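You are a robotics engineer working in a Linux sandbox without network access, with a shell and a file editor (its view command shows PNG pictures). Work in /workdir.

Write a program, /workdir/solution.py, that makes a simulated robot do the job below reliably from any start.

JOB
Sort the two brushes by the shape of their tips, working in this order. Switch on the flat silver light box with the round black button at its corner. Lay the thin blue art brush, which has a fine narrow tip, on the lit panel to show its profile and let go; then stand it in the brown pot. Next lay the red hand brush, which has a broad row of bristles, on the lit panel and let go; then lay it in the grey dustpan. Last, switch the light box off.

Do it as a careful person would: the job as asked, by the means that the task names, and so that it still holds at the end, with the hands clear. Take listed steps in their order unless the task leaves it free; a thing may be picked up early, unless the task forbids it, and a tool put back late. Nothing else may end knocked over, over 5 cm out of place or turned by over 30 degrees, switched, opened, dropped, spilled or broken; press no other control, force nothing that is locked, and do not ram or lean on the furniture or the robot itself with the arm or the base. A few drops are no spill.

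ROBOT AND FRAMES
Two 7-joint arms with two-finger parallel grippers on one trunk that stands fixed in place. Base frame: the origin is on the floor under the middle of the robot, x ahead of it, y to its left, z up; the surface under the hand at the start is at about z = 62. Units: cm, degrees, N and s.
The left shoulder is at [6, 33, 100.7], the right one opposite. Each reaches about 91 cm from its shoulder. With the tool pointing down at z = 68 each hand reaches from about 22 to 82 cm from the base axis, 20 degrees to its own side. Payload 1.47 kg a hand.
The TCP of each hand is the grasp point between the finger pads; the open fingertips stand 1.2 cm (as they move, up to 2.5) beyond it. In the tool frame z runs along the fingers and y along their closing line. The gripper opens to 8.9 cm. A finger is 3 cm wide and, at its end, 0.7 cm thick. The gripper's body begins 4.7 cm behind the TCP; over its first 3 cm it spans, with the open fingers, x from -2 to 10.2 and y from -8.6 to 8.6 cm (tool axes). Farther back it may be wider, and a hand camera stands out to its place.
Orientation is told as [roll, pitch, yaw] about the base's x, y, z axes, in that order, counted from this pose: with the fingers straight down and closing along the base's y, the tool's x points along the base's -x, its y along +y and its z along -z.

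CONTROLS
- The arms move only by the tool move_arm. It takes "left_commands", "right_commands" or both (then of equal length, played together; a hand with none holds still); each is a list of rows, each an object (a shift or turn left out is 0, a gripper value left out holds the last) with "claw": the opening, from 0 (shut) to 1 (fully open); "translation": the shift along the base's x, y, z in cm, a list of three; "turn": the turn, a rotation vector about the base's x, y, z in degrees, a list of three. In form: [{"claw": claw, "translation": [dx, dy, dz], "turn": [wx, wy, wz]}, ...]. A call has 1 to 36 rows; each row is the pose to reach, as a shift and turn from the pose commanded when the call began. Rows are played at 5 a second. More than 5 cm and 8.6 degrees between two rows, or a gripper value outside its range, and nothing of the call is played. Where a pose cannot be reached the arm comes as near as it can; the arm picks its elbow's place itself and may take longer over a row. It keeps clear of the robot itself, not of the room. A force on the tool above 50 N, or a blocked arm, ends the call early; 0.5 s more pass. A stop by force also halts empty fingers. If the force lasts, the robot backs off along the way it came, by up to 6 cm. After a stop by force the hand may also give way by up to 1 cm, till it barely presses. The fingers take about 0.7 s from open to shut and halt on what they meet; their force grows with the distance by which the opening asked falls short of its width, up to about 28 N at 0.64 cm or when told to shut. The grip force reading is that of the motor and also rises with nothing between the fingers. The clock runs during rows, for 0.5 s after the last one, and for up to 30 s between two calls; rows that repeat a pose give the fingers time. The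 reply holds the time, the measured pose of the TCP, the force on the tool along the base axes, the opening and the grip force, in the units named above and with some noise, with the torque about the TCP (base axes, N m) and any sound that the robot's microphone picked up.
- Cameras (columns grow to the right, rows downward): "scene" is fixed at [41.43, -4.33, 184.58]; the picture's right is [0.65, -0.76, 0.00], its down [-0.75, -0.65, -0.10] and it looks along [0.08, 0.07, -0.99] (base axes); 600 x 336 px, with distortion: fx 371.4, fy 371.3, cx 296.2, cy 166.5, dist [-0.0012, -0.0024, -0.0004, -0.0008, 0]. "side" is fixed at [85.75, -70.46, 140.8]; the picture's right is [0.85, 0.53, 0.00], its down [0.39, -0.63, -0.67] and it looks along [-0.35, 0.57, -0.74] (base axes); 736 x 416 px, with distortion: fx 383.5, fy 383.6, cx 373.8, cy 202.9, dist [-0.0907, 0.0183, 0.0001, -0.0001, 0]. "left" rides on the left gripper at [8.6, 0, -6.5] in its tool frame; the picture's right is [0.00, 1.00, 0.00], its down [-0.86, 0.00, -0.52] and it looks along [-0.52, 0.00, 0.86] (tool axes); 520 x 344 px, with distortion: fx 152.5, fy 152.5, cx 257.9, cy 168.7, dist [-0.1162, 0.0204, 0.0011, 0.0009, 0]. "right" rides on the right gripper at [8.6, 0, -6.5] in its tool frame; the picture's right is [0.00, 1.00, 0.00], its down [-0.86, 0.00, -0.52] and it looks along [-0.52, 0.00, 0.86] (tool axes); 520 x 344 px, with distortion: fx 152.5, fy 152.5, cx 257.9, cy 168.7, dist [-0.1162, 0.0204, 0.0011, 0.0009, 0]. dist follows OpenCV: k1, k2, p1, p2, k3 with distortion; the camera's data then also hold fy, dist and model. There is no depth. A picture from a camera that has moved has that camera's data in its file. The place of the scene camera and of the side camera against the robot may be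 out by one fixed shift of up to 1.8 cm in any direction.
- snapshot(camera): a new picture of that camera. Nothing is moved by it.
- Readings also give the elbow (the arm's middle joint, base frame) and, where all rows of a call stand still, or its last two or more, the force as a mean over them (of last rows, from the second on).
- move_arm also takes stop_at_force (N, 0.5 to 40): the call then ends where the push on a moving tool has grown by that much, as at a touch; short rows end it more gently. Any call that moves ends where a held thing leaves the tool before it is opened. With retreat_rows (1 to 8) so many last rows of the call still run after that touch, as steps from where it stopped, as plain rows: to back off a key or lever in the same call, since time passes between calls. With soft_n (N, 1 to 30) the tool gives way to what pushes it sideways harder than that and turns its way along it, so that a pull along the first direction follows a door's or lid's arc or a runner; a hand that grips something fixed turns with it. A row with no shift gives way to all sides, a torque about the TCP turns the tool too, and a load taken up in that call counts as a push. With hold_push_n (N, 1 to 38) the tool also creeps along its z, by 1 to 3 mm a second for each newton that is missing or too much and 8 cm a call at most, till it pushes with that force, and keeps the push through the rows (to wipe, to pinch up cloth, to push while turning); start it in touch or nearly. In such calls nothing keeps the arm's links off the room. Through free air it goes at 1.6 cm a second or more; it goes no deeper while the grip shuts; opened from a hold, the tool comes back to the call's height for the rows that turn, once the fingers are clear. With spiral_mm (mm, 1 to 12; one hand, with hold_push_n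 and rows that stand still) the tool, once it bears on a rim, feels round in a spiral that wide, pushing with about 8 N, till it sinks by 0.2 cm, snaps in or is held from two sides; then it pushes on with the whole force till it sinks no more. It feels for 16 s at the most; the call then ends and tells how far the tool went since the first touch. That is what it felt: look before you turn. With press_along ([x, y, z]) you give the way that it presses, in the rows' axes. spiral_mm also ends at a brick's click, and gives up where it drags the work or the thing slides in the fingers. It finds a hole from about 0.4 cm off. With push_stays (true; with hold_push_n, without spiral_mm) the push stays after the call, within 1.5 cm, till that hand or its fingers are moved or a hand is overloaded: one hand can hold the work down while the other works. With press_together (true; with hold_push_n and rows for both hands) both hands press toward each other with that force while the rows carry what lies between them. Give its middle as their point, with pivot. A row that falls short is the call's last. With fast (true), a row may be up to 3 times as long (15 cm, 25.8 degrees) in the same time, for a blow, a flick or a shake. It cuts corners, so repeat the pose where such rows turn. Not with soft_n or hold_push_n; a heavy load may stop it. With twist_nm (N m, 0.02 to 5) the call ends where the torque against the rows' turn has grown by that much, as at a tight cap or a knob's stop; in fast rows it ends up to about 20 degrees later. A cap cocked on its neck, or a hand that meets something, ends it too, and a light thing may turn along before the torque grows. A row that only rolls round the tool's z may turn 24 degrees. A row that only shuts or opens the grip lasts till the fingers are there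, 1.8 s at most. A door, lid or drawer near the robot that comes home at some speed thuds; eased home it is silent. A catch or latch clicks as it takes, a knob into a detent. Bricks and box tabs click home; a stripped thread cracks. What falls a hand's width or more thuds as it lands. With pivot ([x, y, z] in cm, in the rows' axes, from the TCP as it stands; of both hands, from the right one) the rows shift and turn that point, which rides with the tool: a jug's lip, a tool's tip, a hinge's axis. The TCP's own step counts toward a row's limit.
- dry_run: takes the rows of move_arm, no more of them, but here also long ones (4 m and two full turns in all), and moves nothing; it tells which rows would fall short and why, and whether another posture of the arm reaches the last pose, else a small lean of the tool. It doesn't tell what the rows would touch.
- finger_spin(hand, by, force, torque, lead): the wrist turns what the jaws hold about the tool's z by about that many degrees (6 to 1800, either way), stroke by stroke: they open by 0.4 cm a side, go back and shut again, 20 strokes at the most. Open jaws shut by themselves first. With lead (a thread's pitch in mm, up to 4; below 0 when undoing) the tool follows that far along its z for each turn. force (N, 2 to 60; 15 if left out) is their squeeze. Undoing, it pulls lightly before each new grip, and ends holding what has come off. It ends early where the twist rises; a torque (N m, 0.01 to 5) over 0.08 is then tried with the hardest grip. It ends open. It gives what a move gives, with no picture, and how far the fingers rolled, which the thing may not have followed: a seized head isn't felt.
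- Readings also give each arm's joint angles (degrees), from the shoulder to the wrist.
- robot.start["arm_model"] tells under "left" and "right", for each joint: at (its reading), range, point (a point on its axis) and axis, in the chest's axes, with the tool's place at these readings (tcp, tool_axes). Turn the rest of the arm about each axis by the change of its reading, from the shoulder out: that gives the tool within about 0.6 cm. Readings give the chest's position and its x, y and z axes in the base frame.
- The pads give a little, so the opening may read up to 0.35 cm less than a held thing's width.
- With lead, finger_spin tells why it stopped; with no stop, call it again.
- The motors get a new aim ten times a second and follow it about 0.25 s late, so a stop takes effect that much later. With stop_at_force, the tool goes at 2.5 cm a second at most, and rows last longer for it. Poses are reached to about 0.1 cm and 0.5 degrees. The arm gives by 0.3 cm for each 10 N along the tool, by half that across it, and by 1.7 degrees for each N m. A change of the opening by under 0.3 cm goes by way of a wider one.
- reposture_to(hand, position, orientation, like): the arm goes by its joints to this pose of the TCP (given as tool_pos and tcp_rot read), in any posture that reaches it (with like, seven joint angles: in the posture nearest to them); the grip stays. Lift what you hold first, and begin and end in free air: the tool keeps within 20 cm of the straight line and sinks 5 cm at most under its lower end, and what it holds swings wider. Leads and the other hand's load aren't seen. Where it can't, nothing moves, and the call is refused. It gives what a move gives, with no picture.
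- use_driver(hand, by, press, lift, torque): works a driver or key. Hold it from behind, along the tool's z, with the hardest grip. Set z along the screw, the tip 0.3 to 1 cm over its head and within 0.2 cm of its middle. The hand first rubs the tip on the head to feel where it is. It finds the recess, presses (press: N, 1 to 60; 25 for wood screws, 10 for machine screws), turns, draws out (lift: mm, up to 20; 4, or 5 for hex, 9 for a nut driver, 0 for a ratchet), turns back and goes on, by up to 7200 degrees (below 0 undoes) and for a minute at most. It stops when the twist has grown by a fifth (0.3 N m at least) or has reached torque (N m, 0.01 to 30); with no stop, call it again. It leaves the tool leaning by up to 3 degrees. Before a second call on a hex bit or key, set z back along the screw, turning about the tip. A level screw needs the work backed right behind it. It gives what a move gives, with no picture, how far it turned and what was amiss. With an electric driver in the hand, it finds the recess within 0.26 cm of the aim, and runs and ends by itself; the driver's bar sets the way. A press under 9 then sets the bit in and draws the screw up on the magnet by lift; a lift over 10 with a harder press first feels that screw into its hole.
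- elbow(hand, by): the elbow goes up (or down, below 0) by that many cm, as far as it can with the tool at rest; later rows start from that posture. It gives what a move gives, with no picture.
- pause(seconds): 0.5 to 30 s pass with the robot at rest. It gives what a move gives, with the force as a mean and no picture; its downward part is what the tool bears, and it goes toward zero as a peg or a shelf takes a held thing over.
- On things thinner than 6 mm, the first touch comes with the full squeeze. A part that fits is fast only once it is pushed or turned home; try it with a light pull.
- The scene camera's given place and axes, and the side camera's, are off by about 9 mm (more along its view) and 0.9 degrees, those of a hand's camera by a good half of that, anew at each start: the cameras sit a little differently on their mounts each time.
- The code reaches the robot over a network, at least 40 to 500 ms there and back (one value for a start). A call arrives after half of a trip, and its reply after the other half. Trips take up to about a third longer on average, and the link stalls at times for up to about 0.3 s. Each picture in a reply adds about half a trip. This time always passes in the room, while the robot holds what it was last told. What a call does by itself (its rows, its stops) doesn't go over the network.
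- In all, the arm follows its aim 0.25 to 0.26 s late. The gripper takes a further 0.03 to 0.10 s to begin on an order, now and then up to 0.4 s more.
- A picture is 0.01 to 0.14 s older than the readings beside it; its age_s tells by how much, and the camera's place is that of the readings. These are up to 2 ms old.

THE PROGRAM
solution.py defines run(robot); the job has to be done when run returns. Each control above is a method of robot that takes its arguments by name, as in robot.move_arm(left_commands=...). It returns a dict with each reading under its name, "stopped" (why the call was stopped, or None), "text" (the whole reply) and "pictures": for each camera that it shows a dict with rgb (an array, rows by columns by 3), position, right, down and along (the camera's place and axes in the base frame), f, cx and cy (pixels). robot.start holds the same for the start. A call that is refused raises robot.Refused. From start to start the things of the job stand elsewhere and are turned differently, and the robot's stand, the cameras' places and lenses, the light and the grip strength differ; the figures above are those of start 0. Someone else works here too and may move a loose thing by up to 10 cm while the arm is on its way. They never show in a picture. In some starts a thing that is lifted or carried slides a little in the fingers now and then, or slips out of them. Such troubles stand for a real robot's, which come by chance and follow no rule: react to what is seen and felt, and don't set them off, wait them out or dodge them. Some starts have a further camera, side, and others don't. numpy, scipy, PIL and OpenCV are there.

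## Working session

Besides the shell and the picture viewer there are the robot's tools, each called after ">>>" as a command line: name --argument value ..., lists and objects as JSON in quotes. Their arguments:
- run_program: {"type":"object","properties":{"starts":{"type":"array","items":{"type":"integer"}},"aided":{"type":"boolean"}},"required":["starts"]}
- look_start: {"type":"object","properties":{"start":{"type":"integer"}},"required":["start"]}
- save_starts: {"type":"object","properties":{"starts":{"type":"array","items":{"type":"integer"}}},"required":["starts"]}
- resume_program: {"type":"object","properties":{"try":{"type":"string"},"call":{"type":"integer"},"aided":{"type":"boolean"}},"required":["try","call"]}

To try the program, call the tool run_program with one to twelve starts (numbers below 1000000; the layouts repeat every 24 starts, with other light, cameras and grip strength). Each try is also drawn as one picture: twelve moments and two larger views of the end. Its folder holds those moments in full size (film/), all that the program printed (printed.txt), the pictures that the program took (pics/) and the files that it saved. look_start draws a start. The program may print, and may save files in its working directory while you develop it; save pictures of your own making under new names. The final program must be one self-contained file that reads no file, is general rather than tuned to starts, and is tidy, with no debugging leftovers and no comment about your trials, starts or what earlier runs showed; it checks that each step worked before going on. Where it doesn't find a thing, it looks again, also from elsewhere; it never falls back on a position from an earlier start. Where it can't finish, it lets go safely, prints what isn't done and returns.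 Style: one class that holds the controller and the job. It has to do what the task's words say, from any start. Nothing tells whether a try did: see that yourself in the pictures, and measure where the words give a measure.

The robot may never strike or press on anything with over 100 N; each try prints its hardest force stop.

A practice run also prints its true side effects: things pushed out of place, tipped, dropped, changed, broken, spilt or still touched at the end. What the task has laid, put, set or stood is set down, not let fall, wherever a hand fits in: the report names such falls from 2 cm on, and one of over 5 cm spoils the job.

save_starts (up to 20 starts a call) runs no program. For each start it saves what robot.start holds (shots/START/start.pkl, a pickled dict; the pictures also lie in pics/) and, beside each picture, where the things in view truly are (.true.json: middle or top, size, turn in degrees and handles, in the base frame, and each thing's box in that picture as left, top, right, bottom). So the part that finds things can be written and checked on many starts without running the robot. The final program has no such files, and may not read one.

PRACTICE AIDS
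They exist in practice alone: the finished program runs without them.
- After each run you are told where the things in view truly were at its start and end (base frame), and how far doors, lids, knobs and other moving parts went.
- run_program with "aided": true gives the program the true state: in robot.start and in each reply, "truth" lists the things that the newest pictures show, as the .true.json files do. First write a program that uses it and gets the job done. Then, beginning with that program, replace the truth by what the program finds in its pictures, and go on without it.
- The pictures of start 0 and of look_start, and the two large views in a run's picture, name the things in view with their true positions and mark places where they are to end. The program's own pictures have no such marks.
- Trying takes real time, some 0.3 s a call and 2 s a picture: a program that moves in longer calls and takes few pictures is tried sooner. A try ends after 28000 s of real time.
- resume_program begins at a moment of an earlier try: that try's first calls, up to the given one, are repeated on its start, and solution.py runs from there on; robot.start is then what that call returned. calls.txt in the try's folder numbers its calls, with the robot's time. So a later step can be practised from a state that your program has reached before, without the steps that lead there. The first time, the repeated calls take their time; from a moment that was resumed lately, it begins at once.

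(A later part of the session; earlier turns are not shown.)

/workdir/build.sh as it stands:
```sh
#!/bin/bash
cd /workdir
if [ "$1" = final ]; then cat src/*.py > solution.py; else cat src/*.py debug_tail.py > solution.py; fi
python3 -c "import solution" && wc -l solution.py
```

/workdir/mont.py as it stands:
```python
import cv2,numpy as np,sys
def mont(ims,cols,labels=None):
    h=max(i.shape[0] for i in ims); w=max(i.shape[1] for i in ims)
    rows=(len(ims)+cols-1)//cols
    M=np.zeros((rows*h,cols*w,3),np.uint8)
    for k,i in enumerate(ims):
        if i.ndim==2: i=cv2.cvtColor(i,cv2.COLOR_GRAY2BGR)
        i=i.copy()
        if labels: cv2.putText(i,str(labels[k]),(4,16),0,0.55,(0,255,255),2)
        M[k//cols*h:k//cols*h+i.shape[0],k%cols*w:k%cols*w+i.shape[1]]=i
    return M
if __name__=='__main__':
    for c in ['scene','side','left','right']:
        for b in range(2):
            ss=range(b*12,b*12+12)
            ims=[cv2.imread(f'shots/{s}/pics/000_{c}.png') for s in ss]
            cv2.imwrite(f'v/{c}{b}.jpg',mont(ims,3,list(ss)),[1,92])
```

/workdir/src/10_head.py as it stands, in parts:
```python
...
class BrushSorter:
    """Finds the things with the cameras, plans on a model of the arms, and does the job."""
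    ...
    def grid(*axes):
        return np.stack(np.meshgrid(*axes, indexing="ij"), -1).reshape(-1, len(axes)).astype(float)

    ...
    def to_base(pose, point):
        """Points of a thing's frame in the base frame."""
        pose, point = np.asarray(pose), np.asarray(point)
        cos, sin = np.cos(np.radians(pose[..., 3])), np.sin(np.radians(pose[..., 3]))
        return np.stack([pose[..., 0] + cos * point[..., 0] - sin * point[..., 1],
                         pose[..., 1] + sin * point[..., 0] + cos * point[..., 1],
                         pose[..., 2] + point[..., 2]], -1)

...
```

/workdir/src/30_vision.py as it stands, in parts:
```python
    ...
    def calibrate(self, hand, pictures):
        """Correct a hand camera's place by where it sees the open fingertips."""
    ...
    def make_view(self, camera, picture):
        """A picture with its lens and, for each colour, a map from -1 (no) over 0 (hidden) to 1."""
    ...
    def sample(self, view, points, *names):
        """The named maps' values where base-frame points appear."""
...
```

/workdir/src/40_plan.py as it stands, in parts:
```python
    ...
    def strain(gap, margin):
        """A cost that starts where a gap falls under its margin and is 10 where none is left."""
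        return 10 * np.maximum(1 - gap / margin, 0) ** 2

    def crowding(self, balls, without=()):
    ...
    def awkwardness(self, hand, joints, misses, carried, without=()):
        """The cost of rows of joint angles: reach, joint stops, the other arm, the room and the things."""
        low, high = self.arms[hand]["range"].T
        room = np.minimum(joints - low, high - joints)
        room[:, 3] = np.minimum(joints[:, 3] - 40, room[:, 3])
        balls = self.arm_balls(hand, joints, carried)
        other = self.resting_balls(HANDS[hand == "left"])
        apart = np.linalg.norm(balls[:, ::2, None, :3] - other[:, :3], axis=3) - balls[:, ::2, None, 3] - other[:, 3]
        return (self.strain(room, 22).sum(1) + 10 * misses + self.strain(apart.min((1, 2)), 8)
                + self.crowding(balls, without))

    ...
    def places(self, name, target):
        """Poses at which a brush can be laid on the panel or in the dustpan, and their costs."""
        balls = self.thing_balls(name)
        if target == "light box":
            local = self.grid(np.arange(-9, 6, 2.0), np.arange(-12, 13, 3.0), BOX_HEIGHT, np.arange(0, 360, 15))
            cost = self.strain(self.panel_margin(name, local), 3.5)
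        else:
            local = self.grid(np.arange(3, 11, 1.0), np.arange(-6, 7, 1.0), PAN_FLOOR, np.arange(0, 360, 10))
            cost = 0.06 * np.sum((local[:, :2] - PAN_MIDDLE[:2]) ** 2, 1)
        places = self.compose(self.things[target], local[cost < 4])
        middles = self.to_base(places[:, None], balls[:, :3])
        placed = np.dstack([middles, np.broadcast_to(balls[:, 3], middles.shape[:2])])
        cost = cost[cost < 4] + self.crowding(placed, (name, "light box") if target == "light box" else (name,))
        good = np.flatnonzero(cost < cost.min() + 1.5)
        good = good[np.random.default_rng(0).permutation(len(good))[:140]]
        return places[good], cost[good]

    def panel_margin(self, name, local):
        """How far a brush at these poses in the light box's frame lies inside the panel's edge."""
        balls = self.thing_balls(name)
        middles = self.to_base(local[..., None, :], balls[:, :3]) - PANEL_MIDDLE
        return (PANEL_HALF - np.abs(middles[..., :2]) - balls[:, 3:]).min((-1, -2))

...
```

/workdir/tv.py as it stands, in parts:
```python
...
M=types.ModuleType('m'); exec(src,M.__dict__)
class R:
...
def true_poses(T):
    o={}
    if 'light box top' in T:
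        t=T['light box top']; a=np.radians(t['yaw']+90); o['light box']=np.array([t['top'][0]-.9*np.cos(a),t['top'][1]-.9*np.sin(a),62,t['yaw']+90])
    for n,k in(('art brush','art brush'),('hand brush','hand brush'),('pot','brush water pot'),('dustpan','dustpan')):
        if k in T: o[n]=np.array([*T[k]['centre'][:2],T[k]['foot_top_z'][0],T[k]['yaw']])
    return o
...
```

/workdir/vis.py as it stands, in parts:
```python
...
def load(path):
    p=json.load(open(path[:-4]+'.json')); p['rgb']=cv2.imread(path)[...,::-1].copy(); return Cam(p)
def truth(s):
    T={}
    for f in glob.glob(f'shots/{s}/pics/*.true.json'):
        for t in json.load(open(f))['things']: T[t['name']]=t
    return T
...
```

```bash
cd /workdir; python3 - <<'E'
p='/workdir/src/40_plan.py'; s=open(p).read()
s=s.replace('''        """A cost that starts where a gap falls under its margin and is 10 where none is left."""
        return 10 * np.maximum(1 - gap / margin, 0) ** 2
''','''        """A cost that is slight where a gap exceeds its margin, and 10 where none is left."""
        return 10 * np.exp(np.minimum(-3 * gap / margin, 4))
''')
s=s.replace("self.strain(room, 22)","self.strain(room, 18)").replace("self.strain(self.panel_margin(name, local), 3.5)","self.strain(self.panel_margin(name, local), 3.0)")
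open(p,'w').write(s)
E
./build.sh; python3 tp.py 0 1 3 4 5 6 7 8 9 10 11 13 14 16 17 18 19 20 21 22 23 | grep -v 's$'
```

```text
1087 solution.py
== 0
  l 3.4 2.9 g[ -1.   -0.    2.6 180.    0. ] end[66.5 10.9 66.8 60.   0. ] q4 78 [-1.  0.] -120 via [ 51.9   9.8  86.8 160.5   0. ]
  l 2.9 2.3 g[  1.8   0.    2.9   0.  -32. ] end[38.5 53.5 76.  90.  46. ] q4 148 [0.9 0.6] -147 via [ 42.8  31.   87.  165.    7. ]
  l 2.8 2.8 g[  3.    0.    6.2 180.    0. ] end[62.   7.  70.4 90.   0. ] q4 89 [-5.  0.] -90 via [51.5  3.5 76.8 90.   0. ]
  r 3.2 2.8 g[  3.    0.    6.2 180.    0. ] end[  62.6  -30.    68.5 -303.     0. ] q4 103 [5. 4.] -110 via [  57.8   -3.7   79.5 -286.5    0. ]
== 1
  l 3.3 2.8 g[ -0.2  -0.    2.9 180.   20. ] end[ 71.1   3.9  67.1 315.   20. ] q4 77 [-1. -6.] 135 via [ 45.5  17.3  78.1 293.   20. ]
  l 2.2 1.5 g[  1.8   0.    2.9   0.  -32. ] end[52.3 48.7 76.  75.  46. ] q4 130 [ 1.  -0.5] 152 via [ 52.  27.  87. 105.   7.]
  l 3.5 3.5 g[  3.    0.    6.2 180.    0. ] end[65.   7.  70.4 90.   0. ] q4 80 [-7.  0.] -90 via [55.5  3.5 76.8 90.   0. ]
  r 3.3 2.6 g[  3.6  -0.    6.5 180.   15. ] end[  71.2  -26.5   68.8 -279.    15. ] q4 79 [6. 4.] -110 via [  68.1  -10.1   77.2 -274.5   15. ]
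== 3
  l 5.9 3.9 g[ -7.   -0.    2.6 180.    0. ] end[72.5 13.1 66.8 60.   0. ] q4 54 [-3. -3.] -120 via [61.3  9.  77.8 72.5  0. ]
  l 3.2 2.2 g[  1.8   0.    2.9   0.  -32. ] end[53.8 47.6 76.  60.  46. ] q4 132 [0.2 1.1] -103 via [ 50.9   9.2  87.  150.    7. ]
  l 3.5 3.5 g[  3.    0.    6.2 180.    0. ] end[65.   7.  70.4 90.   0. ] q4 80 [-7.  0.] -90 via [55.5  3.5 76.8 90.   0. ]
  r 3.3 2.7 g[  3.6  -0.    6.5 180.   15. ] end[  67.2  -27.2   68.8 -290.    15. ] q4 95 [6. 4.] -110 via [  66.1  -10.4   77.2 -280.    15. ]
== 4
  l 4.3 3.6 g[  1.3  -0.    2.9 180.   20. ] end[76.8 13.3 67.1 30.  20. ] q4 59 [1. 9.] -150 via [58.3 10.  78.1 83.5 20. ]
  l 2.4 1.6 g[  1.8   0.    2.9   0.  -32. ] end[53.7 38.6 76.  90.  46. ] q4 118 [1.1 0.3] -163 via [ 55.1   8.5  79.1 150.    7. ]
  r 5.1 4.4 g[  4.   -0.    6.5 180.   25. ] end[  74.    -1.5   70.7 -300.    25. ] q4 65 [-1. -3.] -120 via [  62.5   -3.7   77.1 -285.    25. ]
  r 3.8 2.8 g[  4.2   0.    6.6   0.  -30. ] end[  61.9  -33.9   68.9 -104.   -30. ] q4 104 [7. 3.] -120 via [  67.9  -17.8   77.3 -112.   -30. ]
== 5
  l 2.4 2.1 g[ -0.2  -0.    2.9 180.   20. ] end[73.1 16.1 67.1 45.  20. ] q4 72 [1. 6.] -135 via [47.2 17.8 78.1 70.5 20. ]
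  l 2.3 1.7 g[  1.8   0.    2.9   0.  -32. ] end[ 42.3  42.2  76.  105.   46. ] q4 134 [1.  0.4] -159 via [ 52.5  20.7  87.  165.    7. ]
  l 4.6 4.5 g[3.  0.  6.2 0.  0. ] end[65.  13.  70.4 90.   0. ] q4 87 [-7.  0.] 90 via [ 59.4   9.6  81.4 101.    0. ]
  r 4.5 3.3 g[  1.8   0.    6.6 180.  -30. ] end[  70.6  -32.5   68.9 -126.   -30. ] q4 92 [7. 3.] -120 via [  67.8  -10.4   77.3 -108.   -30. ]
== 6
  l 15.1 13.6 g[  5.    0.    2.6 180.    0. ] end[ 72.5   9.5  66.8 315.    0. ] q4 46 [-1.  6.] 135 via [ 54.1   0.9  86.8 247.    0. ]
  l 5.0 1.3 g[  3.7   0.    2.8   0.  -42. ] end[56.8 41.6 77.8 75.  36. ] q4 122 [-0.4 -2.5] 80 via [ 55.1   7.8  88.8 105.   -3. ]
  r 4.1 3.7 g[  3.6  -0.    6.5 180.   15. ] end[  70.    -3.6   70.7 -270.    15. ] q4 63 [-7.  0.] -90 via [  61.9   -1.4   77.1 -274.5   15. ]
  r 3.3 2.7 g[  3.6   0.    6.5   0.  -15. ] end[ 65.1 -38.7  68.8 -98.  -15. ] q4 94 [6. 4.] -110 via [ 67.6 -21.2  77.2 -94.  -15. ]
== 7
  l 4.1 3.6 g[3.5 0.  2.6 0.  0. ] end[ 68.5   5.5  66.8 225.    0. ] q4 61 [-1.  3.] -135 via [ 62.    8.   77.8 136.    0. ]
  l 2.4 1.7 g[  1.8   0.    2.9   0.  -32. ] end[ 41.7  39.2  76.  105.   46. ] q4 134 [1.1 0.2] -171 via [ 51.2  15.2  87.  165.    7. ]
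  l 3.9 3.9 g[  3.    0.    6.2 180.    0. ] end[67.   2.  70.4 90.   0. ] q4 62 [-5.  0.] -90 via [56.5 -1.5 76.8 90.   0. ]
  r 4.0 3.4 g[  3.6   0.    6.5   0.  -15. ] end[  76.9  -35.1   68.8 -112.   -15. ] q4 57 [5. 4.] -110 via [  71.9  -16.9   77.2 -101.   -15. ]
== 8
  l 3.7 3.2 g[  1.3  -0.    2.9 180.   20. ] end[76.8 18.3 67.1 30.  20. ] q4 66 [1. 9.] -150 via [67.6 11.  73.5 79.  20. ]
  l 2.2 1.5 g[  1.8   0.    2.9   0.  -32. ] end[ 60.  37.  76. 330.  46.] q4 126 [ 0.9 -0.7] 144 via [ 58.2  10.2  79.1 270.    7. ]
  r 9.6 8.6 g[  4.2   0.    6.6   0.  -30. ] end[  75.     7.    70.8 -135.   -30. ] q4 54 [1. 0.] -135 via [  66.     5.8   81.8 -113.5  -30. ]
  r 5.6 3.7 g[  4.2   0.    6.6   0.  -30. ] end[ 65.2 -26.7  68.9 -74.  -30. ] q4 82 [ 7. -5.] 100 via [  65.6   -2.    79.9 -104.5  -30. ]
== 9
  l 3.9 2.6 g[  1.4   0.    2.9   0.  -22. ] end[ 72.   15.   67.1 225.  -22. ] q4 75 [1. 6.] -135 via [ 59.2   2.5  78.1 157.5 -22. ]
  l 2.6 1.9 g[  1.8   0.    2.9   0.  -32. ] end[51.1 50.5 76.  75.  46. ] q4 132 [-0.6  0.9] -56 via [ 51.4  15.3  87.  150.    7. ]
  l 4.3 4.3 g[  3.    0.    6.2 180.    0. ] end[65.   7.  70.4 90.   0. ] q4 80 [-7.  0.] -90 via [55.5  3.5 76.8 90.   0. ]
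  r 4.4 3.8 g[  3.6   0.    6.5   0.  -15. ] end[  69.7  -30.5   68.8 -148.   -15. ] q4 97 [9. 1.] 50 via [  67.3  -12.1   77.2 -119.   -15. ]
== 10
  l 3.0 2.2 g[5.  0.  2.6 0.  0. ] end[ 69.5  12.5  66.8 225.    0. ] q4 68 [1. 6.] -135 via [ 55.2  18.7  77.8 249.    0. ]
  l 2.7 2.1 g[  1.8   0.    2.9   0.  -32. ] end[ 41.7  53.4  76.  105.   46. ] q4 136 [-0.7  0.9] -52 via [ 46.7  16.7  87.  165.    7. ]
  l 3.5 3.5 g[  3.    0.    6.2 180.    0. ] end[65.   7.  70.4 90.   0. ] q4 80 [-7.  0.] -90 via [55.5  3.5 76.8 90.   0. ]
  r 3.3 2.7 g[  3.6  -0.    6.5 180.   15. ] end[  69.   -26.4   68.8 -290.    15. ] q4 90 [6. 4.] -110 via [  62.5   -2.2   79.8 -280.    15. ]
== 11
  l 4.8 2.6 g[5.  0.  2.6 0.  0. ] end[ 69.5  12.5  66.8 225.    0. ] q4 69 [1. 6.] -135 via [ 65.2   8.7  77.8 156.    0. ]
  l 2.8 2.2 g[  1.8   0.    2.9   0.  -32. ] end[ 41.2  54.   76.  105.   46. ] q4 136 [ 0.6 -0.9] 123 via [ 46.5  17.   87.  165.    7. ]
  l 3.5 3.5 g[  3.    0.    6.2 180.    0. ] end[65.   7.  70.4 90.   0. ] q4 80 [-7.  0.] -90 via [55.5  3.5 76.8 90.   0. ]
  r 3.4 2.8 g[  3.6   0.    6.5   0.  -15. ] end[  66.4  -30.5   68.8 -113.   -15. ] q4 98 [6. 4.] -110 via [  65.7  -12.    77.2 -101.5  -15. ]
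== 13
  l 2.6 2.1 g[  1.3  -0.    2.9 180.   20. ] end[67.3  6.8 67.1 60.  20. ] q4 69 [1. 3.] -120 via [41.8 15.5 78.1 75.5 20. ]
  l 2.9 2.1 g[  1.8   0.    2.9   0.  -32. ] end[47.2 45.4 76.  75.  46. ] q4 140 [-0.9  0.7] -37 via [ 47.1   8.6  87.  157.5   7. ]
  l 2.5 2.4 g[  3.    0.    6.2 180.    0. ] end[62.   2.  70.4 90.   0. ] q4 81 [-5.  0.] -90 via [54.  -0.5 76.8 94.5  0. ]
  r 2.7 2.6 g[  3.    0.    6.2 180.    0. ] end[  57.6  -30.4   68.5 -286.     0. ] q4 116 [5. 4.] -110 via [  59.8  -14.2   77.  -278.     0. ]
== 14
  r 2.4 1.7 g[  1.4   0.    2.9   0.  -22. ] end[  67.     5.    67.1 -135.   -22. ] q4 78 [1. 6.] -135 via [  61.9   -4.4   78.1 -135.   -22. ]
  l 2.5 1.9 g[  1.8   0.    2.9   0.  -32. ] end[42.2 39.  76.  90.  46. ] q4 141 [ 0.7 -0.9] 126 via [ 44.5   4.5  79.1 157.5   7. ]
  r 3.6 3.5 g[3.  0.  6.2 0.  0. ] end[  62.     3.    70.4 -270.     0. ] q4 71 [-5.  0.] 90 via [  58.4   -6.4   81.4 -275.     0. ]
  r 3.3 2.9 g[3.  0.  6.2 0.  0. ] end[  70.5  -38.2   68.5 -246.     0. ] q4 78 [ 7. -3.] 120 via [  66.3  -17.6   77.  -258.     0. ]
== 16
  r 2.6 1.8 g[  1.4   0.    2.9   0.  -22. ] end[  67.     5.    67.1 -135.   -22. ] q4 78 [1. 6.] -135 via [  42.    14.2   78.1 -128.   -22. ]
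  l 2.6 2.0 g[  1.8   0.    2.9   0.  -32. ] end[48.8 38.6 76.  60.  46. ] q4 142 [-0.8 -0.7] 41 via [ 47.7   4.3  87.  142.5   7. ]
  r 2.6 2.6 g[  3.    0.    6.2 180.    0. ] end[  62.    -3.    70.4 -270.     0. ] q4 83 [-5.  0.] -90 via [  58.6   -5.    81.4 -274.5    0. ]
  r 2.6 2.6 g[  3.    0.    6.2 180.    0. ] end[  63.2  -35.8   68.5 -290.     0. ] q4 102 [5. 4.] -110 via [  62.6  -19.4   77.  -280.     0. ]
== 17
  r 3.1 2.1 g[  4.4   0.    2.9   0.  -22. ] end[  69.9    2.9   67.1 -135.   -22. ] q4 72 [1. 6.] -135 via [  60.4    6.3   73.5 -118.   -22. ]
  l 2.9 1.6 g[  3.3   0.    2.9   0.  -32. ] end[45.9 33.6 77.5 90.  46. ] q4 131 [-2.3  0.2] -6 via [ 53.8  10.8  88.5 157.5   7. ]
  r 2.9 2.9 g[  3.    0.    6.2 180.    0. ] end[  67.    -3.    70.4 -270.     0. ] q4 65 [-5.  0.] -90 via [  63.5   -5.3   81.4 -268.     0. ]
  r 2.8 2.6 g[  3.    0.    6.2 180.    0. ] end[  68.2  -35.8   68.5 -290.     0. ] q4 87 [5. 4.] -110 via [  67.6  -19.4   77.  -280.     0. ]
== 18
  l 3.9 2.8 g[  5.9   0.    2.9   0.  -22. ] end[ 72.9  -0.   67.1 150.  -22. ] q4 68 [ 1. -3.] 150 via [ 59.    5.6  78.1 118.5 -22. ]
  l 2.3 1.4 g[  3.3   0.    2.9   0.  -32. ] end[ 46.1  40.3  77.5 105.   46. ] q4 126 [ 0.1 -2.3] 93 via [ 56.1  11.7  79.8 127.5   7. ]
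  r 4.2 3.7 g[  3.6  -0.    6.5 180.   15. ] end[  70.    -3.6   70.7 -270.    15. ] q4 63 [-7.  0.] -90 via [  60.5   -7.1   77.1 -270.    15. ]
  r 3.4 2.7 g[  3.6  -0.    6.5 180.   15. ] end[  73.   -36.4   68.8 -290.    15. ] q4 74 [5. 4.] -110 via [  71.5  -20.    77.2 -280.    15. ]
== 19
  l 5.7 3.9 g[ -6.2  -0.    2.9 180.   20. ] end[75.3 12.3 67.1 45.  20. ] q4 55 [-1.  3.] -135 via [52.1  6.  78.1 70.  20. ]
  l 2.7 2.0 g[  1.8   0.    2.9   0.  -32. ] end[52.3 45.7 76.  75.  46. ] q4 130 [-0.8 -0.8] 46 via [ 51.    8.9  87.  150.    7. ]
  l 3.3 3.3 g[  3.    0.    6.2 180.    0. ] end[65.   2.  70.4 90.   0. ] q4 71 [-7.  0.] -90 via [55.5 -1.5 76.8 90.   0. ]
  r 3.1 2.8 g[  3.    0.    6.2 180.    0. ] end[  73.6  -32.9   68.5 -254.     0. ] q4 66 [ 7. -3.] 120 via [  69.3  -15.4   77.  -262.     0. ]
== 20
  r 3.4 2.5 g[  1.8   0.    2.9   0.  -32. ] end[  71.7    4.7   67.1 -135.   -32. ] q4 70 [1. 6.] -135 via [  48.4    9.    78.1 -112.5  -32. ]
  l 3.2 2.0 g[  1.8   0.    2.9   0.  -32. ] end[54.5 37.5 76.  60.  46. ] q4 131 [-0.7 -0.9] 54 via [ 53.1   3.8  87.  142.5   7. ]
  r 2.8 2.8 g[  3.    0.    6.2 180.    0. ] end[  67.    -3.    70.4 -270.     0. ] q4 65 [-5.  0.] -90 via [  58.    -3.6   76.8 -276.     0. ]
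  r 3.0 2.8 g[  3.    0.    6.2 180.    0. ] end[  59.2  -40.8   68.5 -298.     0. ] q4 111 [5. 4.] -110 via [  63.1  -21.9   77.  -284.     0. ]
== 21
  l 2.5 2.1 g[  0.5   0.    2.6 180.    0. ] end[65.8  4.6 66.8 60.   0. ] q4 71 [-1.  0.] -120 via [42.9 12.  77.8 75.   0. ]
  l 2.9 2.1 g[  1.8   0.    2.9   0.  -32. ] end[43.1 45.7 76.  90.  46. ] q4 141 [-0.5  1. ] -61 via [ 44.1   7.2  87.  165.    7. ]
  l 2.6 2.5 g[  3.    0.    6.2 180.    0. ] end[62.   2.  70.4 90.   0. ] q4 81 [-5.  0.] -90 via [54.4  5.9 76.8 88.5  0. ]
  r 2.9 2.8 g[  3.    0.    6.2 180.    0. ] end[  45.6  -36.1   68.5 -251.     0. ] q4 142 [ 5. -4.] 110 via [  53.8  -17.1   77.  -260.5    0. ]
== 22
  l 3.6 3.2 g[  1.4   0.    2.9   0.  -22. ] end[ 76.8   5.7  67.1 150.  -22. ] q4 62 [1. 0.] 150 via [ 56.3   1.   78.1 117.  -22. ]
  l 2.2 1.3 g[  1.8   0.    2.9   0.  -32. ] end[52.5 38.7 76.  90.  46. ] q4 121 [0.8 0.8] -135 via [ 60.   14.5  79.1 120.    7. ]
  r 6.8 6.0 g[  4.   -0.    6.5 180.   25. ] end[  70.     1.    70.7 -270.    25. ] q4 60 [-7.  0.] -90 via [  64.8   -3.1   81.7 -276.    25. ]
  r 5.2 4.1 g[  4.2   0.    6.6   0.  -30. ] end[  69.1  -38.1   68.9 -133.   -30. ] q4 96 [10. -0.] 40 via [  69.6  -18.7   77.3 -111.5  -30. ]
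== 23
  l 3.0 2.8 g[0.5 0.  2.6 0.  0. ] end[ 70.8   9.6  66.8 240.    0. ] q4 58 [-1.  0.] -120 via [ 61.4   9.2  77.8 255.    0. ]
  l 3.3 2.2 g[  1.8   0.    2.9   0.  -32. ] end[45.9 52.8 76.  90.  46. ] q4 135 [-1.1 -0.2] 8 via [ 48.   13.3  87.  165.    7. ]
  l 3.5 3.5 g[  3.    0.    6.2 180.    0. ] end[65.   7.  70.4 90.   0. ] q4 80 [-7.  0.] -90 via [55.5  3.5 76.8 90.   0. ]
  r 3.4 2.8 g[  3.6   0.    6.5   0.  -15. ] end[  67.9  -31.7   68.8 -109.   -15. ] q4 92 [6. 4.] -110 via [ 66.5 -12.7  77.2 -99.5 -15. ]
```

>>> run_program --starts '[0,1]' --aided true

```text
start 0: the program ran to its end; ended at 81 s after 38 calls; force stops 0; side effects: none; picture: runs/007_start0/film.png
truly, at the start (base frame, cm): light box power button middle [53.0, -6.5, 64.2], slid to -0.0 (shut 0.0, open 0.2); art brush middle [46.4, 25.3, 62.5], turned 81.0 degrees; light box top top [67.9, 10.0, 64.2], turned -90.0 degrees; brush water pot middle [38.5, 52.8, 66.2], turned -123.0 degrees; hand brush middle [41.0, 3.1, 65.9], turned -90.0 degrees; dustpan middle [58.5, -30.3, 65.2], turned -13.0 degrees; light box middle [67.0, 10.0, 63.1], turned -90.0 degrees; paper blending stump middle [61.0, 43.0, 62.7], turned -90.0 degrees
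truly, at the end (base frame, cm): light box power button middle [53.0, -6.5, 64.2], slid to -0.0 (shut 0.0, open 0.2); art brush middle [46.4, 25.3, 62.5], turned 81.0 degrees; light box top top [67.9, 10.0, 64.2], turned -90.0 degrees; brush water pot middle [38.5, 52.8, 66.2], turned -123.0 degrees; hand brush middle [41.0, 3.1, 65.9], turned -90.0 degrees; dustpan middle [58.5, -30.3, 65.2], turned -13.0 degrees; fixative sprayer middle [11.0, -63.0, 91.2], turned 60.0 degrees; cotton rag middle [33.5, -66.4, 80.3], its own corners [[21.5, -55.3, 80.3], [22.0, -76.9, 80.4], [43.9, -76.6, 80.3], [43.5, -55.1, 80.5]], 100% lying open; fixative sprayer trigger middle [9.5, -65.7, 98.0], turned to -0.0 degrees (shut 0.0, open 20.0)
truly, parts that move: light box power button slides from 0 (shut) to 2 (open) mm: -0 at the start, -0 to 1.4 on the way, -0 at the end; fixative sprayer trigger turns from 0 (shut) to 20 (open) degrees: -0 at the start, -0 to -0 on the way, -0 at the end; top plan chest drawer slides from 0 (shut) to 613 (open) mm: 0 at the start, 0 to 0 on the way, 0 at the end; second plan chest drawer slides from 0 (shut) to 613 (open) mm: 0 at the start, 0 to 0 on the way, 0 at the end; third plan chest drawer slides from 0 (shut) to 613 (open) mm: 0 at the start, 0 to 0 on the way, 0 at the end
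 -86] 
#27 snap left
   pot: True [38.9 52.9 62.   0. ]  d2.0 sc [0.67] err [0.4 0.1] 0 tilt 0
   dustpan: True [ 58.4 -29.4  62.  345. ]  d1.1 sc [0.9] err [-0.1  0.9] -2 tilt 0
   hand brush: True [ 41.5   3.   62.  270.7]  d1.0 sc [0.86] err [ 0.5 -0.1] 1 tilt 0
   art brush: True [46.9 25.8 62.  80.6]  d1.4 sc [0.43] err [0.5 0.5] -0 tilt 0
   light box: True [67.5 10.2 62.  -0.3]  d1.4 sc [0.65] err [0.5 0.2] -0 tilt 0
   lit [] -> False  0.6169919371604919 (0.0s)
#28 move l t59 p[53.13, -6.62, 69.85] r[0.1, 0.1, 45.0] F[-0.4, -0.5, -0.2] w0.01 q[24, 52, 20, 89, -22, 43, -82] 
#29 move l t62 p[53.17, -6.52, 66.64] r[0.0, 0.1, 45.0] F[0.2, 0.6, 1.5] w0.01 q[25, 56, 18, 87, -24, 40, -81] stopped in row 12 (left hand): the force on the tool changed by as much as was asked; the commanded pose now l heard: click
#30 move l t65 p[53.01, -6.54, 84.8] r[-0.2, 0.1, 45.0] F[0.2, 0.8, -0.8] w0.01 q[21, 37, 25, 88, -17, 58, -85] 
#31 snap left
   lit [] -> False  0.33008360862731934 (0.0s)
Trying again: the light box did not switch
#32 move l t68 p[53.47, -6.14, 84.78] r[-0.1, 0.1, 45.0] F[-0.6, 0.3, -0.2] w0.01 q[20, 37, 25, 88, -17, 58, -85] 
#33 snap left
   pot: True [38.9 52.9 62.   0. ]  d2.0 sc [0.68] err [0.4 0.1] 0 tilt 0
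   dustpan: True [ 58.4 -29.4  62.  345. ]  d1.1 sc [0.91] err [-0.1  0.9] -2 tilt 0
   hand brush: True [ 41.4   3.1  62.  271. ]  d1.0 sc [0.87] err [ 0.4 -0. ] 1 tilt 0
   art brush: True [46.7 25.7 62.  81.1]  d1.7 sc [0.49] err [0.3 0.4] 0 tilt 0
   light box: True [67.4 10.2 62.  -0.2]  d1.4 sc [0.67] err [0.4 0.2] -0 tilt 0
   lit [] -> False  0.3319246768951416 (0.0s)
#34 move l t71 p[53.2, -6.56, 70.0] r[0.1, -0.4, 44.9] F[-0.1, 0.2, 0.3] w0.01 q[24, 52, 20, 89, -24, 43, -81] 
#35 move l t74 p[53.27, -6.3, 66.65] r[0.1, 0.1, 45.0] F[-0.2, 0.7, 1.9] w0.01 q[24, 56, 19, 87, -24, 41, -81] stopped in row 12 (left hand): the force on the tool changed by as much as was asked; the commanded pose now l heard: click
#36 move l t76 p[53.06, -6.67, 84.74] r[0.0, 0.1, 45.0] F[-0.2, 0.3, 0.0] w0.01 q[20, 38, 26, 88, -18, 59, -84] 
#37 snap left
   lit [] -> False  0.605617880821228 (0.0s)
Trying again: the light box did not switch
#38 move l t81 p[34.25, 33.06, 101.72] r[0.1, -0.2, 28.2] F[0.6, 0.5, -0.8] w8.88 q[-4, -39, 3, 143, 2, 77, -154] 
Not done: switch the light box on; lay the art brush on the lit panel; stand the art brush in the pot; lay the hand brush on the lit panel; lay the hand brush in the dustpan; switch the light box off

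start 1: the program ran to its end; ended at 85 s after 38 calls; force stops 0; side effects: none; picture: runs/007_start1/film.png
truly, at the start (base frame, cm): light box power button middle [58.0, -6.5, 64.2], slid to -0.0 (shut 0.0, open 0.2); art brush middle [37.9, 30.8, 62.5], turned 91.0 degrees; light box top top [72.9, 10.0, 64.2], turned -90.0 degrees; brush water pot middle [52.1, 48.0, 66.2], turned -77.0 degrees; hand brush middle [46.0, 3.1, 65.9], turned -90.0 degrees; dustpan middle [66.6, -28.0, 65.2], turned 11.0 degrees; paper blending stump middle [66.0, 43.0, 62.7], turned -90.0 degrees; light box middle [72.0, 10.0, 63.1], turned -90.0 degrees
truly, at the end (base frame, cm): light box power button middle [58.0, -6.5, 64.2], slid to -0.0 (shut 0.0, open 0.2); art brush middle [37.9, 30.8, 62.5], turned 91.0 degrees; light box top top [72.9, 10.0, 64.2], turned -90.0 degrees; brush water pot middle [52.1, 48.0, 66.2], turned -77.0 degrees; hand brush middle [46.0, 3.1, 65.9], turned -90.0 degrees; dustpan middle [66.6, -28.0, 65.2], turned 11.0 degrees; fixative sprayer middle [16.0, -63.0, 91.2], turned 60.0 degrees; cotton rag middle [38.5, -66.4, 80.3], its own corners [[26.5, -55.3, 80.3], [27.0, -76.9, 80.4], [48.9, -76.6, 80.3], [48.5, -55.1, 80.5]], 100% lying open
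truly, parts that move: light box power button slides from 0 (shut) to 2 (open) mm: -0 at the start, -0 to 1.4 on the way, -0 at the end; top plan chest drawer slides from 0 (shut) to 613 (open) mm: 0 at the start, 0 to 0 on the way, 0 at the end; second plan chest drawer slides from 0 (shut) to 613 (open) mm: 0 at the start, 0 to 0 on the way, 0 at the end
-17, 64, -89] 
#27 snap left
   pot: True [52.2 48.  62.   0. ]  d1.7 sc [0.7] err [ 0.1 -0. ] 0 tilt 0
   dustpan: True [ 66.7 -27.7  62.    9.9]  d1.1 sc [0.91] err [0.1 0.3] -1 tilt 0
   hand brush: True [ 46.4   2.9  62.  270.9]  d1.0 sc [0.9] err [ 0.4 -0.2] 1 tilt 0
   art brush: True [38.1 31.3 62.  90.7]  d1.3 sc [0.71] err [0.2 0.5] -0 tilt 0
   light box: True [ 72.1  10.   62.  360.5]  d1.4 sc [0.63] err [ 0.1 -0. ] 1 tilt 0
   lit [] -> False  0.6838160753250122 (0.0s)
#28 move l t62 p[58.02, -6.54, 69.99] r[0.1, 0.0, 45.0] F[-0.3, 0.5, -0.6] w0.0 q[24, 59, 19, 75, -21, 49, -87] 
#29 move l t65 p[58.21, -6.72, 66.64] r[0.0, 0.0, 45.0] F[0.1, -1.1, 1.5] w0.0 q[25, 63, 18, 73, -22, 47, -86] stopped in row 12 (left hand): the force on the tool changed by as much as was asked; the commanded pose now l heard: click
#30 move l t67 p[57.95, -6.5, 84.75] r[0.0, 0.0, 45.0] F[0.3, -0.1, 0.5] w0.0 q[22, 45, 22, 75, -18, 64, -88] 
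#31 snap left
   lit [] -> False  0.3089023232460022 (0.0s)
Trying again: the light box did not switch
#32 move l t70 p[58.29, -6.73, 84.87] r[0.0, 0.0, 45.0] F[0.0, -1.1, 0.4] w0.0 q[22, 46, 22, 73, -18, 65, -89] 
#33 snap left
   pot: True [52.2 48.  62.   0. ]  d1.7 sc [0.71] err [ 0.1 -0. ] 0 tilt 0
   dustpan: True [ 66.7 -27.8  62.    9.9]  d1.1 sc [0.92] err [0.1 0.2] -1 tilt 0
   hand brush: True [ 46.4   3.3  62.  271.1]  d1.0 sc [0.9] err [0.4 0.2] 1 tilt 0
   art brush: True [38.1 31.3 62.  90.7]  d1.3 sc [0.69] err [0.2 0.5] -0 tilt 0
   light box: True [72.1  9.8 62.   0.2]  d1.4 sc [0.65] err [ 0.1 -0.2] 0 tilt 0
   lit [] -> False  0.3095853924751282 (0.0s)
#34 move l t74 p[58.33, -6.68, 69.95] r[0.1, 0.0, 45.0] F[0.8, 0.2, 0.9] w0.0 q[24, 60, 19, 74, -22, 50, -87] 
#35 move l t77 p[58.03, -6.7, 66.62] r[0.0, 0.0, 45.1] F[0.1, -0.7, 2.4] w0.0 q[25, 63, 18, 73, -22, 47, -86] stopped in row 12 (left hand): the force on the tool changed by as much as was asked; the commanded pose now l heard: click
#36 move l t79 p[58.05, -6.56, 84.75] r[0.0, 0.0, 45.0] F[-0.4, -0.4, 0.9] w0.0 q[22, 45, 23, 74, -18, 64, -88] 
#37 snap left
   lit [] -> False  0.5353681445121765 (0.0s)
Trying again: the light box did not switch
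#38 move l t85 p[34.0, 32.71, 101.59] r[0.0, -0.2, 27.3] F[0.2, 0.1, -0.7] w8.89 q[0, -40, 0, 143, 0, 77, -152] 
Not done: switch the light box on; lay the art brush on the lit panel; stand the art brush in the pot; lay the hand brush on the lit panel; lay the hand brush in the dustpan; switch the light box off
```

```bash
cd /workdir; head -32 runs/007_start0/printed.txt | cut -c1-200; ls runs/007_start0/pics | grep png | tr '\n' ' '; cat > m.py <<'E'
import sys,glob,cv2
from mont import mont
d=sys.argv[1]; fs=sorted(glob.glob(f'runs/{d}/pics/*.png'))
if len(sys.argv)>2: fs=[f for f in fs if any((int(a.split('-')[0])<=int(f.split('/')[-1][:3])<=int(a.split('-')[-1])) for a in sys.argv[2:])]
fs=[f for f in fs if 'side' not in f]
cv2.imwrite('v/a.jpg',mont([cv2.imread(f) for f in fs],3 if len(fs)<10 else 4,[f.split('/')[-1][:-4] for f in fs]),[1,88])
E
python3 m.py 007_start0 1-20
```

```text
   light box: True [67.5 10.  62.  -0. ]  d1.8 sc [0.8, 0.87, 0.54] err [ 0.5 -0. ] -0 tilt 0
   pot: True [38.9 52.9 62.   0. ]  d2.0 sc [0.24, 0.62, 0.16] err [0.4 0.1] 0 tilt 0
   dustpan: True [ 59.  -30.1  62.  346.8]  d3.0 sc [0.97, 0.76, 0.68] err [0.5 0.2] -0 tilt 0
   hand brush: True [ 40.9   3.1  62.  268.4]  d1.3 sc [0.96, 0.87, 0.93] err [-0.1 -0. ] -2 tilt 0
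   art brush: True [46.9 25.8 62.  80.6]  d1.4 sc [0.31, 0.55, 0.4] err [0.5 0.5] -0 tilt 0
#1 repo l t5 p[49.91, 19.06, 97.51] r[0.0, -0.2, 0.1] F[-0.3, -0.7, -0.1] w8.87 q[21, -2, -4, 118, 0, 64, -162] 
#2 move l t8 p[44.37, 38.51, 104.77] r[-0.2, -27.9, 27.8] F[0.3, -0.7, 0.0] w8.87 q[2, -38, -4, 146, -19, 48, -144] 
#3 move r t11 p[44.39, -38.49, 104.77] r[0.1, -27.9, -27.9] F[0.5, 0.1, -0.1] w8.91 q[27, -41, -24, 144, -38, 55, -130] 
#4 snap scene
#5 snap left
#6 snap right
   find_lamp [] -> True [69. 35. 96.  0.]  (0.0s)
#7 move r t15 p[33.9, -32.96, 101.51] r[-0.1, -0.3, -27.9] F[0.2, -0.7, 0.4] w8.91 q[32, -45, -24, 143, -17, 80, -134] 
#8 move l t20 p[53.43, -6.42, 84.79] r[0.5, -0.2, 45.0] F[0.0, 0.3, -0.2] w0.01 q[24, 37, 21, 87, -15, 59, -86] 
#9 snap left
   pot: True [38.9 52.9 62.   0. ]  d2.0 sc [0.69] err [0.4 0.1] 0 tilt 0
   dustpan: True [ 58.4 -29.3  62.  345.3]  d1.1 sc [0.87] err [-0.1  1. ] -2 tilt 0
   hand brush: True [ 41.5   3.2  62.  271.1]  d1.0 sc [0.87] err [0.5 0.1] 1 tilt 0
   art brush: True [46.9 25.8 62.  80.6]  d1.4 sc [0.44] err [0.5 0.5] -0 tilt 0
   light box: True [67.4 10.2 62.  -0.2]  d1.4 sc [0.66] err [0.4 0.2] -0 tilt 0
   lit [] -> False  0.3301609754562378 (0.0s)
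#10 move l t23 p[53.26, -6.62, 69.82] r[0.0, 0.4, 45.0] F[0.7, -0.4, -0.7] w0.01 q[26, 52, 17, 88, -20, 42, -84] 
#11 move l t26 p[53.11, -6.42, 66.66] r[-0.1, -0.1, 45.0] F[-0.9, 0.4, 1.7] w0.01 q[27, 56, 16, 88, -21, 40, -83] stopped in row 12 (left hand): the force on the tool changed by as much as was asked; 
#12 move l t29 p[53.19, -6.4, 84.86] r[-0.1, -0.1, 45.0] F[0.4, 0.2, 0.1] w0.01 q[23, 37, 22, 88, -15, 58, -86] 
#13 snap left
   lit [] -> False  0.6532893776893616 (0.0s)
Trying again: the light box did not switch
#14 move l t31 p[53.49, -6.4, 84.71] r[-0.1, -0.1, 45.0] F[0.6, 0.0, -0.2] w0.01 q[23, 37, 22, 88, -16, 58, -86] 
#15 snap left
   pot: True [38.9 52.9 62.   0. ]  d2.0 sc [0.68] err [0.4 0.1] 0 tilt 0
   dustpan: True [ 58.4 -29.4  62.  345.1]  d1.1 sc [0.9] err [-0.1  0.9] -2 tilt 0
   hand brush: True [ 41.5   3.1  62.  270.8]  d1.0 sc [0.86] err [0.5 0. ] 1 tilt 0
000_left.png 000_right.png 000_scene.png 000_side.png 006_scene.png 007_left.png 008_right.png 012_left.png 017_left.png 020_left.png 025_left.png 028_left.png 033_left.png 036_left.png 041_left.png 044_left.png 049_left.png 
```

View /workdir/v/a.jpg

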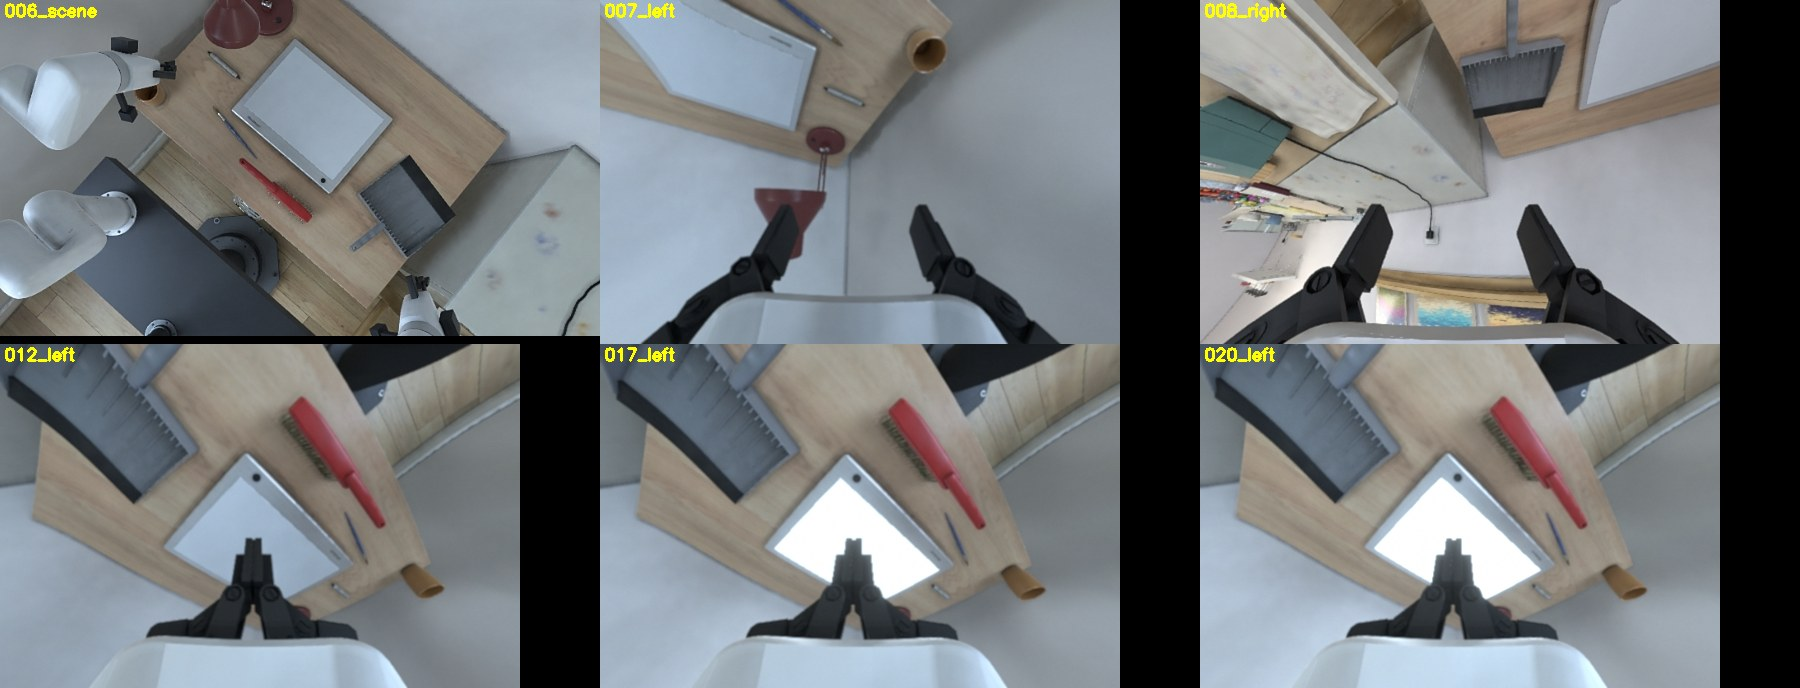

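```bash
cd /workdir; cat > t3.py <<'E'
import pickle,time,numpy as np,sys,glob,json,cv2
from tv import M,R,true_poses,truth
np.set_printoptions(precision=2,suppress=True,linewidth=200)
def meas(B,v,rgb):
    box=B.things['light box']
    P=B.to_base(box,B.grid(np.linspace(-9,11,9),np.linspace(-16,16,13),2.2)); F=B.to_base(box,B.grid(-13.8,np.linspace(-13,8,12),2.2))
    t,s,w=B.sample(v,P,'tone','seen','white'); tf,sf=B.sample(v,F,'tone','seen')
    v['maps']['raw']=rgb.min(2).astype(np.float32); r=B.sample(v,P,'raw')
    if (s>.9).sum()<10 or (sf>.9).sum()<3: return [np.nan]*3
    return np.median(t[s>.9].mean(1)),np.median(t[s>.9].mean(1))-np.median(tf[sf>.9].mean(1)),np.median(r[s>.9])
out={c:[] for c in('scene','left','right')}
for s in range(0,64):
    st=pickle.load(open(f'shots/{s}/start.pkl','rb')); B=M.BrushSorter(R(st)); P=true_poses({**truth(s%24),**truth(s)})
    for h in('left','right'): B.calibrate(h,[st['pictures'][h]])
    B.things['light box']=P['light box']
    for c in out: out[c].append(meas(B,B.make_view(c,st['pictures'][c]),st['pictures'][c]['rgb']))
for c in out: print(c,np.nanpercentile(out[c],[0,5,50,95,100],axis=0).T)
for s in (0,1):
  st=pickle.load(open(f'shots/{s}/start.pkl','rb')); B=M.BrushSorter(R(st)); B.things['light box']=true_poses(truth(s))['light box']; B.calibrate('left',[st['pictures']['left']])
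  for f in sorted(glob.glob(f'runs/007_start{s}/pics/*left.png'))[2:6]:
    p=json.load(open(f[:-3]+'json')); p['rgb']=cv2.imread(f)[...,::-1].copy(); print(f,np.array(meas(B,B.make_view('left',p),p['rgb'])))
E
python3 t3.py; sed -n 1,14p runs/007_start0/calls.txt | cut -c1-250; grep -m3 -n "commanded" runs/00*/printed.txt | cut -c1-600
```

```text
scene [[  0.27   0.29   0.36   0.41   0.42]
 [ -0.05   0.01   0.15   0.27   0.65]
 [133.84 142.24 156.32 178.43 197.48]]
left [[  0.3    0.31   0.36   0.41   0.45]
 [  0.05   0.07   0.13   0.15   0.16]
 [137.86 146.47 158.24 177.1  183.56]]
right [[  0.29   0.31   0.34   0.39   0.65]
 [  0.23   0.24   0.29   0.34   0.41]
 [134.78 139.04 157.95 190.41 201.73]]
runs/007_start0/pics/012_left.png [  0.29   0.26 152.2 ]
runs/007_start0/pics/017_left.png [  0.65   0.55 254.41]
runs/007_start0/pics/020_left.png [  0.58   0.48 254.25]
runs/007_start0/pics/025_left.png [  0.29   0.27 161.34]
runs/007_start1/pics/012_left.png [  0.27   0.26 161.38]
runs/007_start1/pics/017_left.png [  0.68   0.57 246.  ]
runs/007_start1/pics/020_left.png [  0.68   0.58 246.  ]
runs/007_start1/pics/025_left.png [  0.27   0.26 163.08]
1 5.2 s reposture_to
2 8.2 s move_arm
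3 11.4 s move_arm
4 11.7 s snapshot
5 12.1 s snapshot
6 12.5 s snapshot
7 15.2 s move_arm
8 19.5 s move_arm
9 19.7 s snapshot
10 22.8 s move_arm
11 26.0 s move_arm
12 28.6 s move_arm
13 28.8 s snapshot
14 31.3 s move_arm
runs/003_start0/printed.txt:27:go right [53.  -6.5 63.2] -> [52.99, -6.5, 66.63] [0.2, -0.1, 0.0] F [0.2, -0.4, 1.9] w 0.01 q [40.9, 44.3, -11.2, 109.4, 17.2, 27.7, -162.5] el [24.75, -18.11, 118.16] stop stopped in row 5 (right hand): the force on the tool changed by as much as was asked; the commanded pose now lies on the row's line, as far along as the tool got pics [] t 7.2 real 3.9
runs/003_start0/printed.txt:49:stopped in row 5 (right hand): the force on the tool changed by as much as was asked; the commanded pose now lies on the row's line, as far along as the tool got
runs/007_start0/printed.txt:23:#11 move l t26 p[53.11, -6.42, 66.66] r[-0.1, -0.1, 45.0] F[-0.9, 0.4, 1.7] w0.01 q[27, 56, 16, 88, -21, 40, -83] stopped in row 12 (left hand): the force on the tool changed by as much as was asked; the commanded pose now l heard: click
runs/007_start0/printed.txt:37:#17 move l t38 p[53.3, -6.64, 66.64] r[-0.2, 0.1, 45.0] F[0.5, 0.8, 1.3] w0.01 q[26, 56, 17, 87, -22, 40, -82] stopped in row 12 (left hand): the force on the tool changed by as much as was asked; the commanded pose now l heard: click
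runs/007_start0/printed.txt:51:#23 move l t50 p[53.28, -6.35, 66.64] r[-0.1, 0.2, 45.1] F[-0.1, -0.3, 1.5] w0.01 q[25, 56, 18, 88, -23, 40, -82] stopped in row 12 (left hand): the force on the tool changed by as much as was asked; the commanded pose now l heard: click
runs/007_start1/printed.txt:23:#11 move l t28 p[58.06, -6.61, 66.64] r[0.0, 0.0, 45.1] F[0.4, -0.6, 3.1] w0.0 q[26, 63, 16, 74, -20, 46, -87] stopped in row 12 (left hand): the force on the tool changed by as much as was asked; the commanded pose now l heard: click
runs/007_start1/printed.txt:37:#17 move l t41 p[58.31, -6.62, 66.61] r[0.1, 0.0, 45.1] F[-0.8, 0.2, 1.0] w0.0 q[26, 63, 17, 72, -20, 47, -87] stopped in row 12 (left hand): the force on the tool changed by as much as was asked; the commanded pose now l heard: click
runs/007_start1/printed.txt:51:#23 move l t53 p[58.07, -6.54, 66.66] r[-0.3, 0.4, 45.0] F[-0.4, 0.4, 2.7] w0.0 q[25, 63, 18, 74, -21, 46, -87] stopped in row 12 (left hand): the force on the tool changed by as much as was asked; the commanded pose now l heard: click
```

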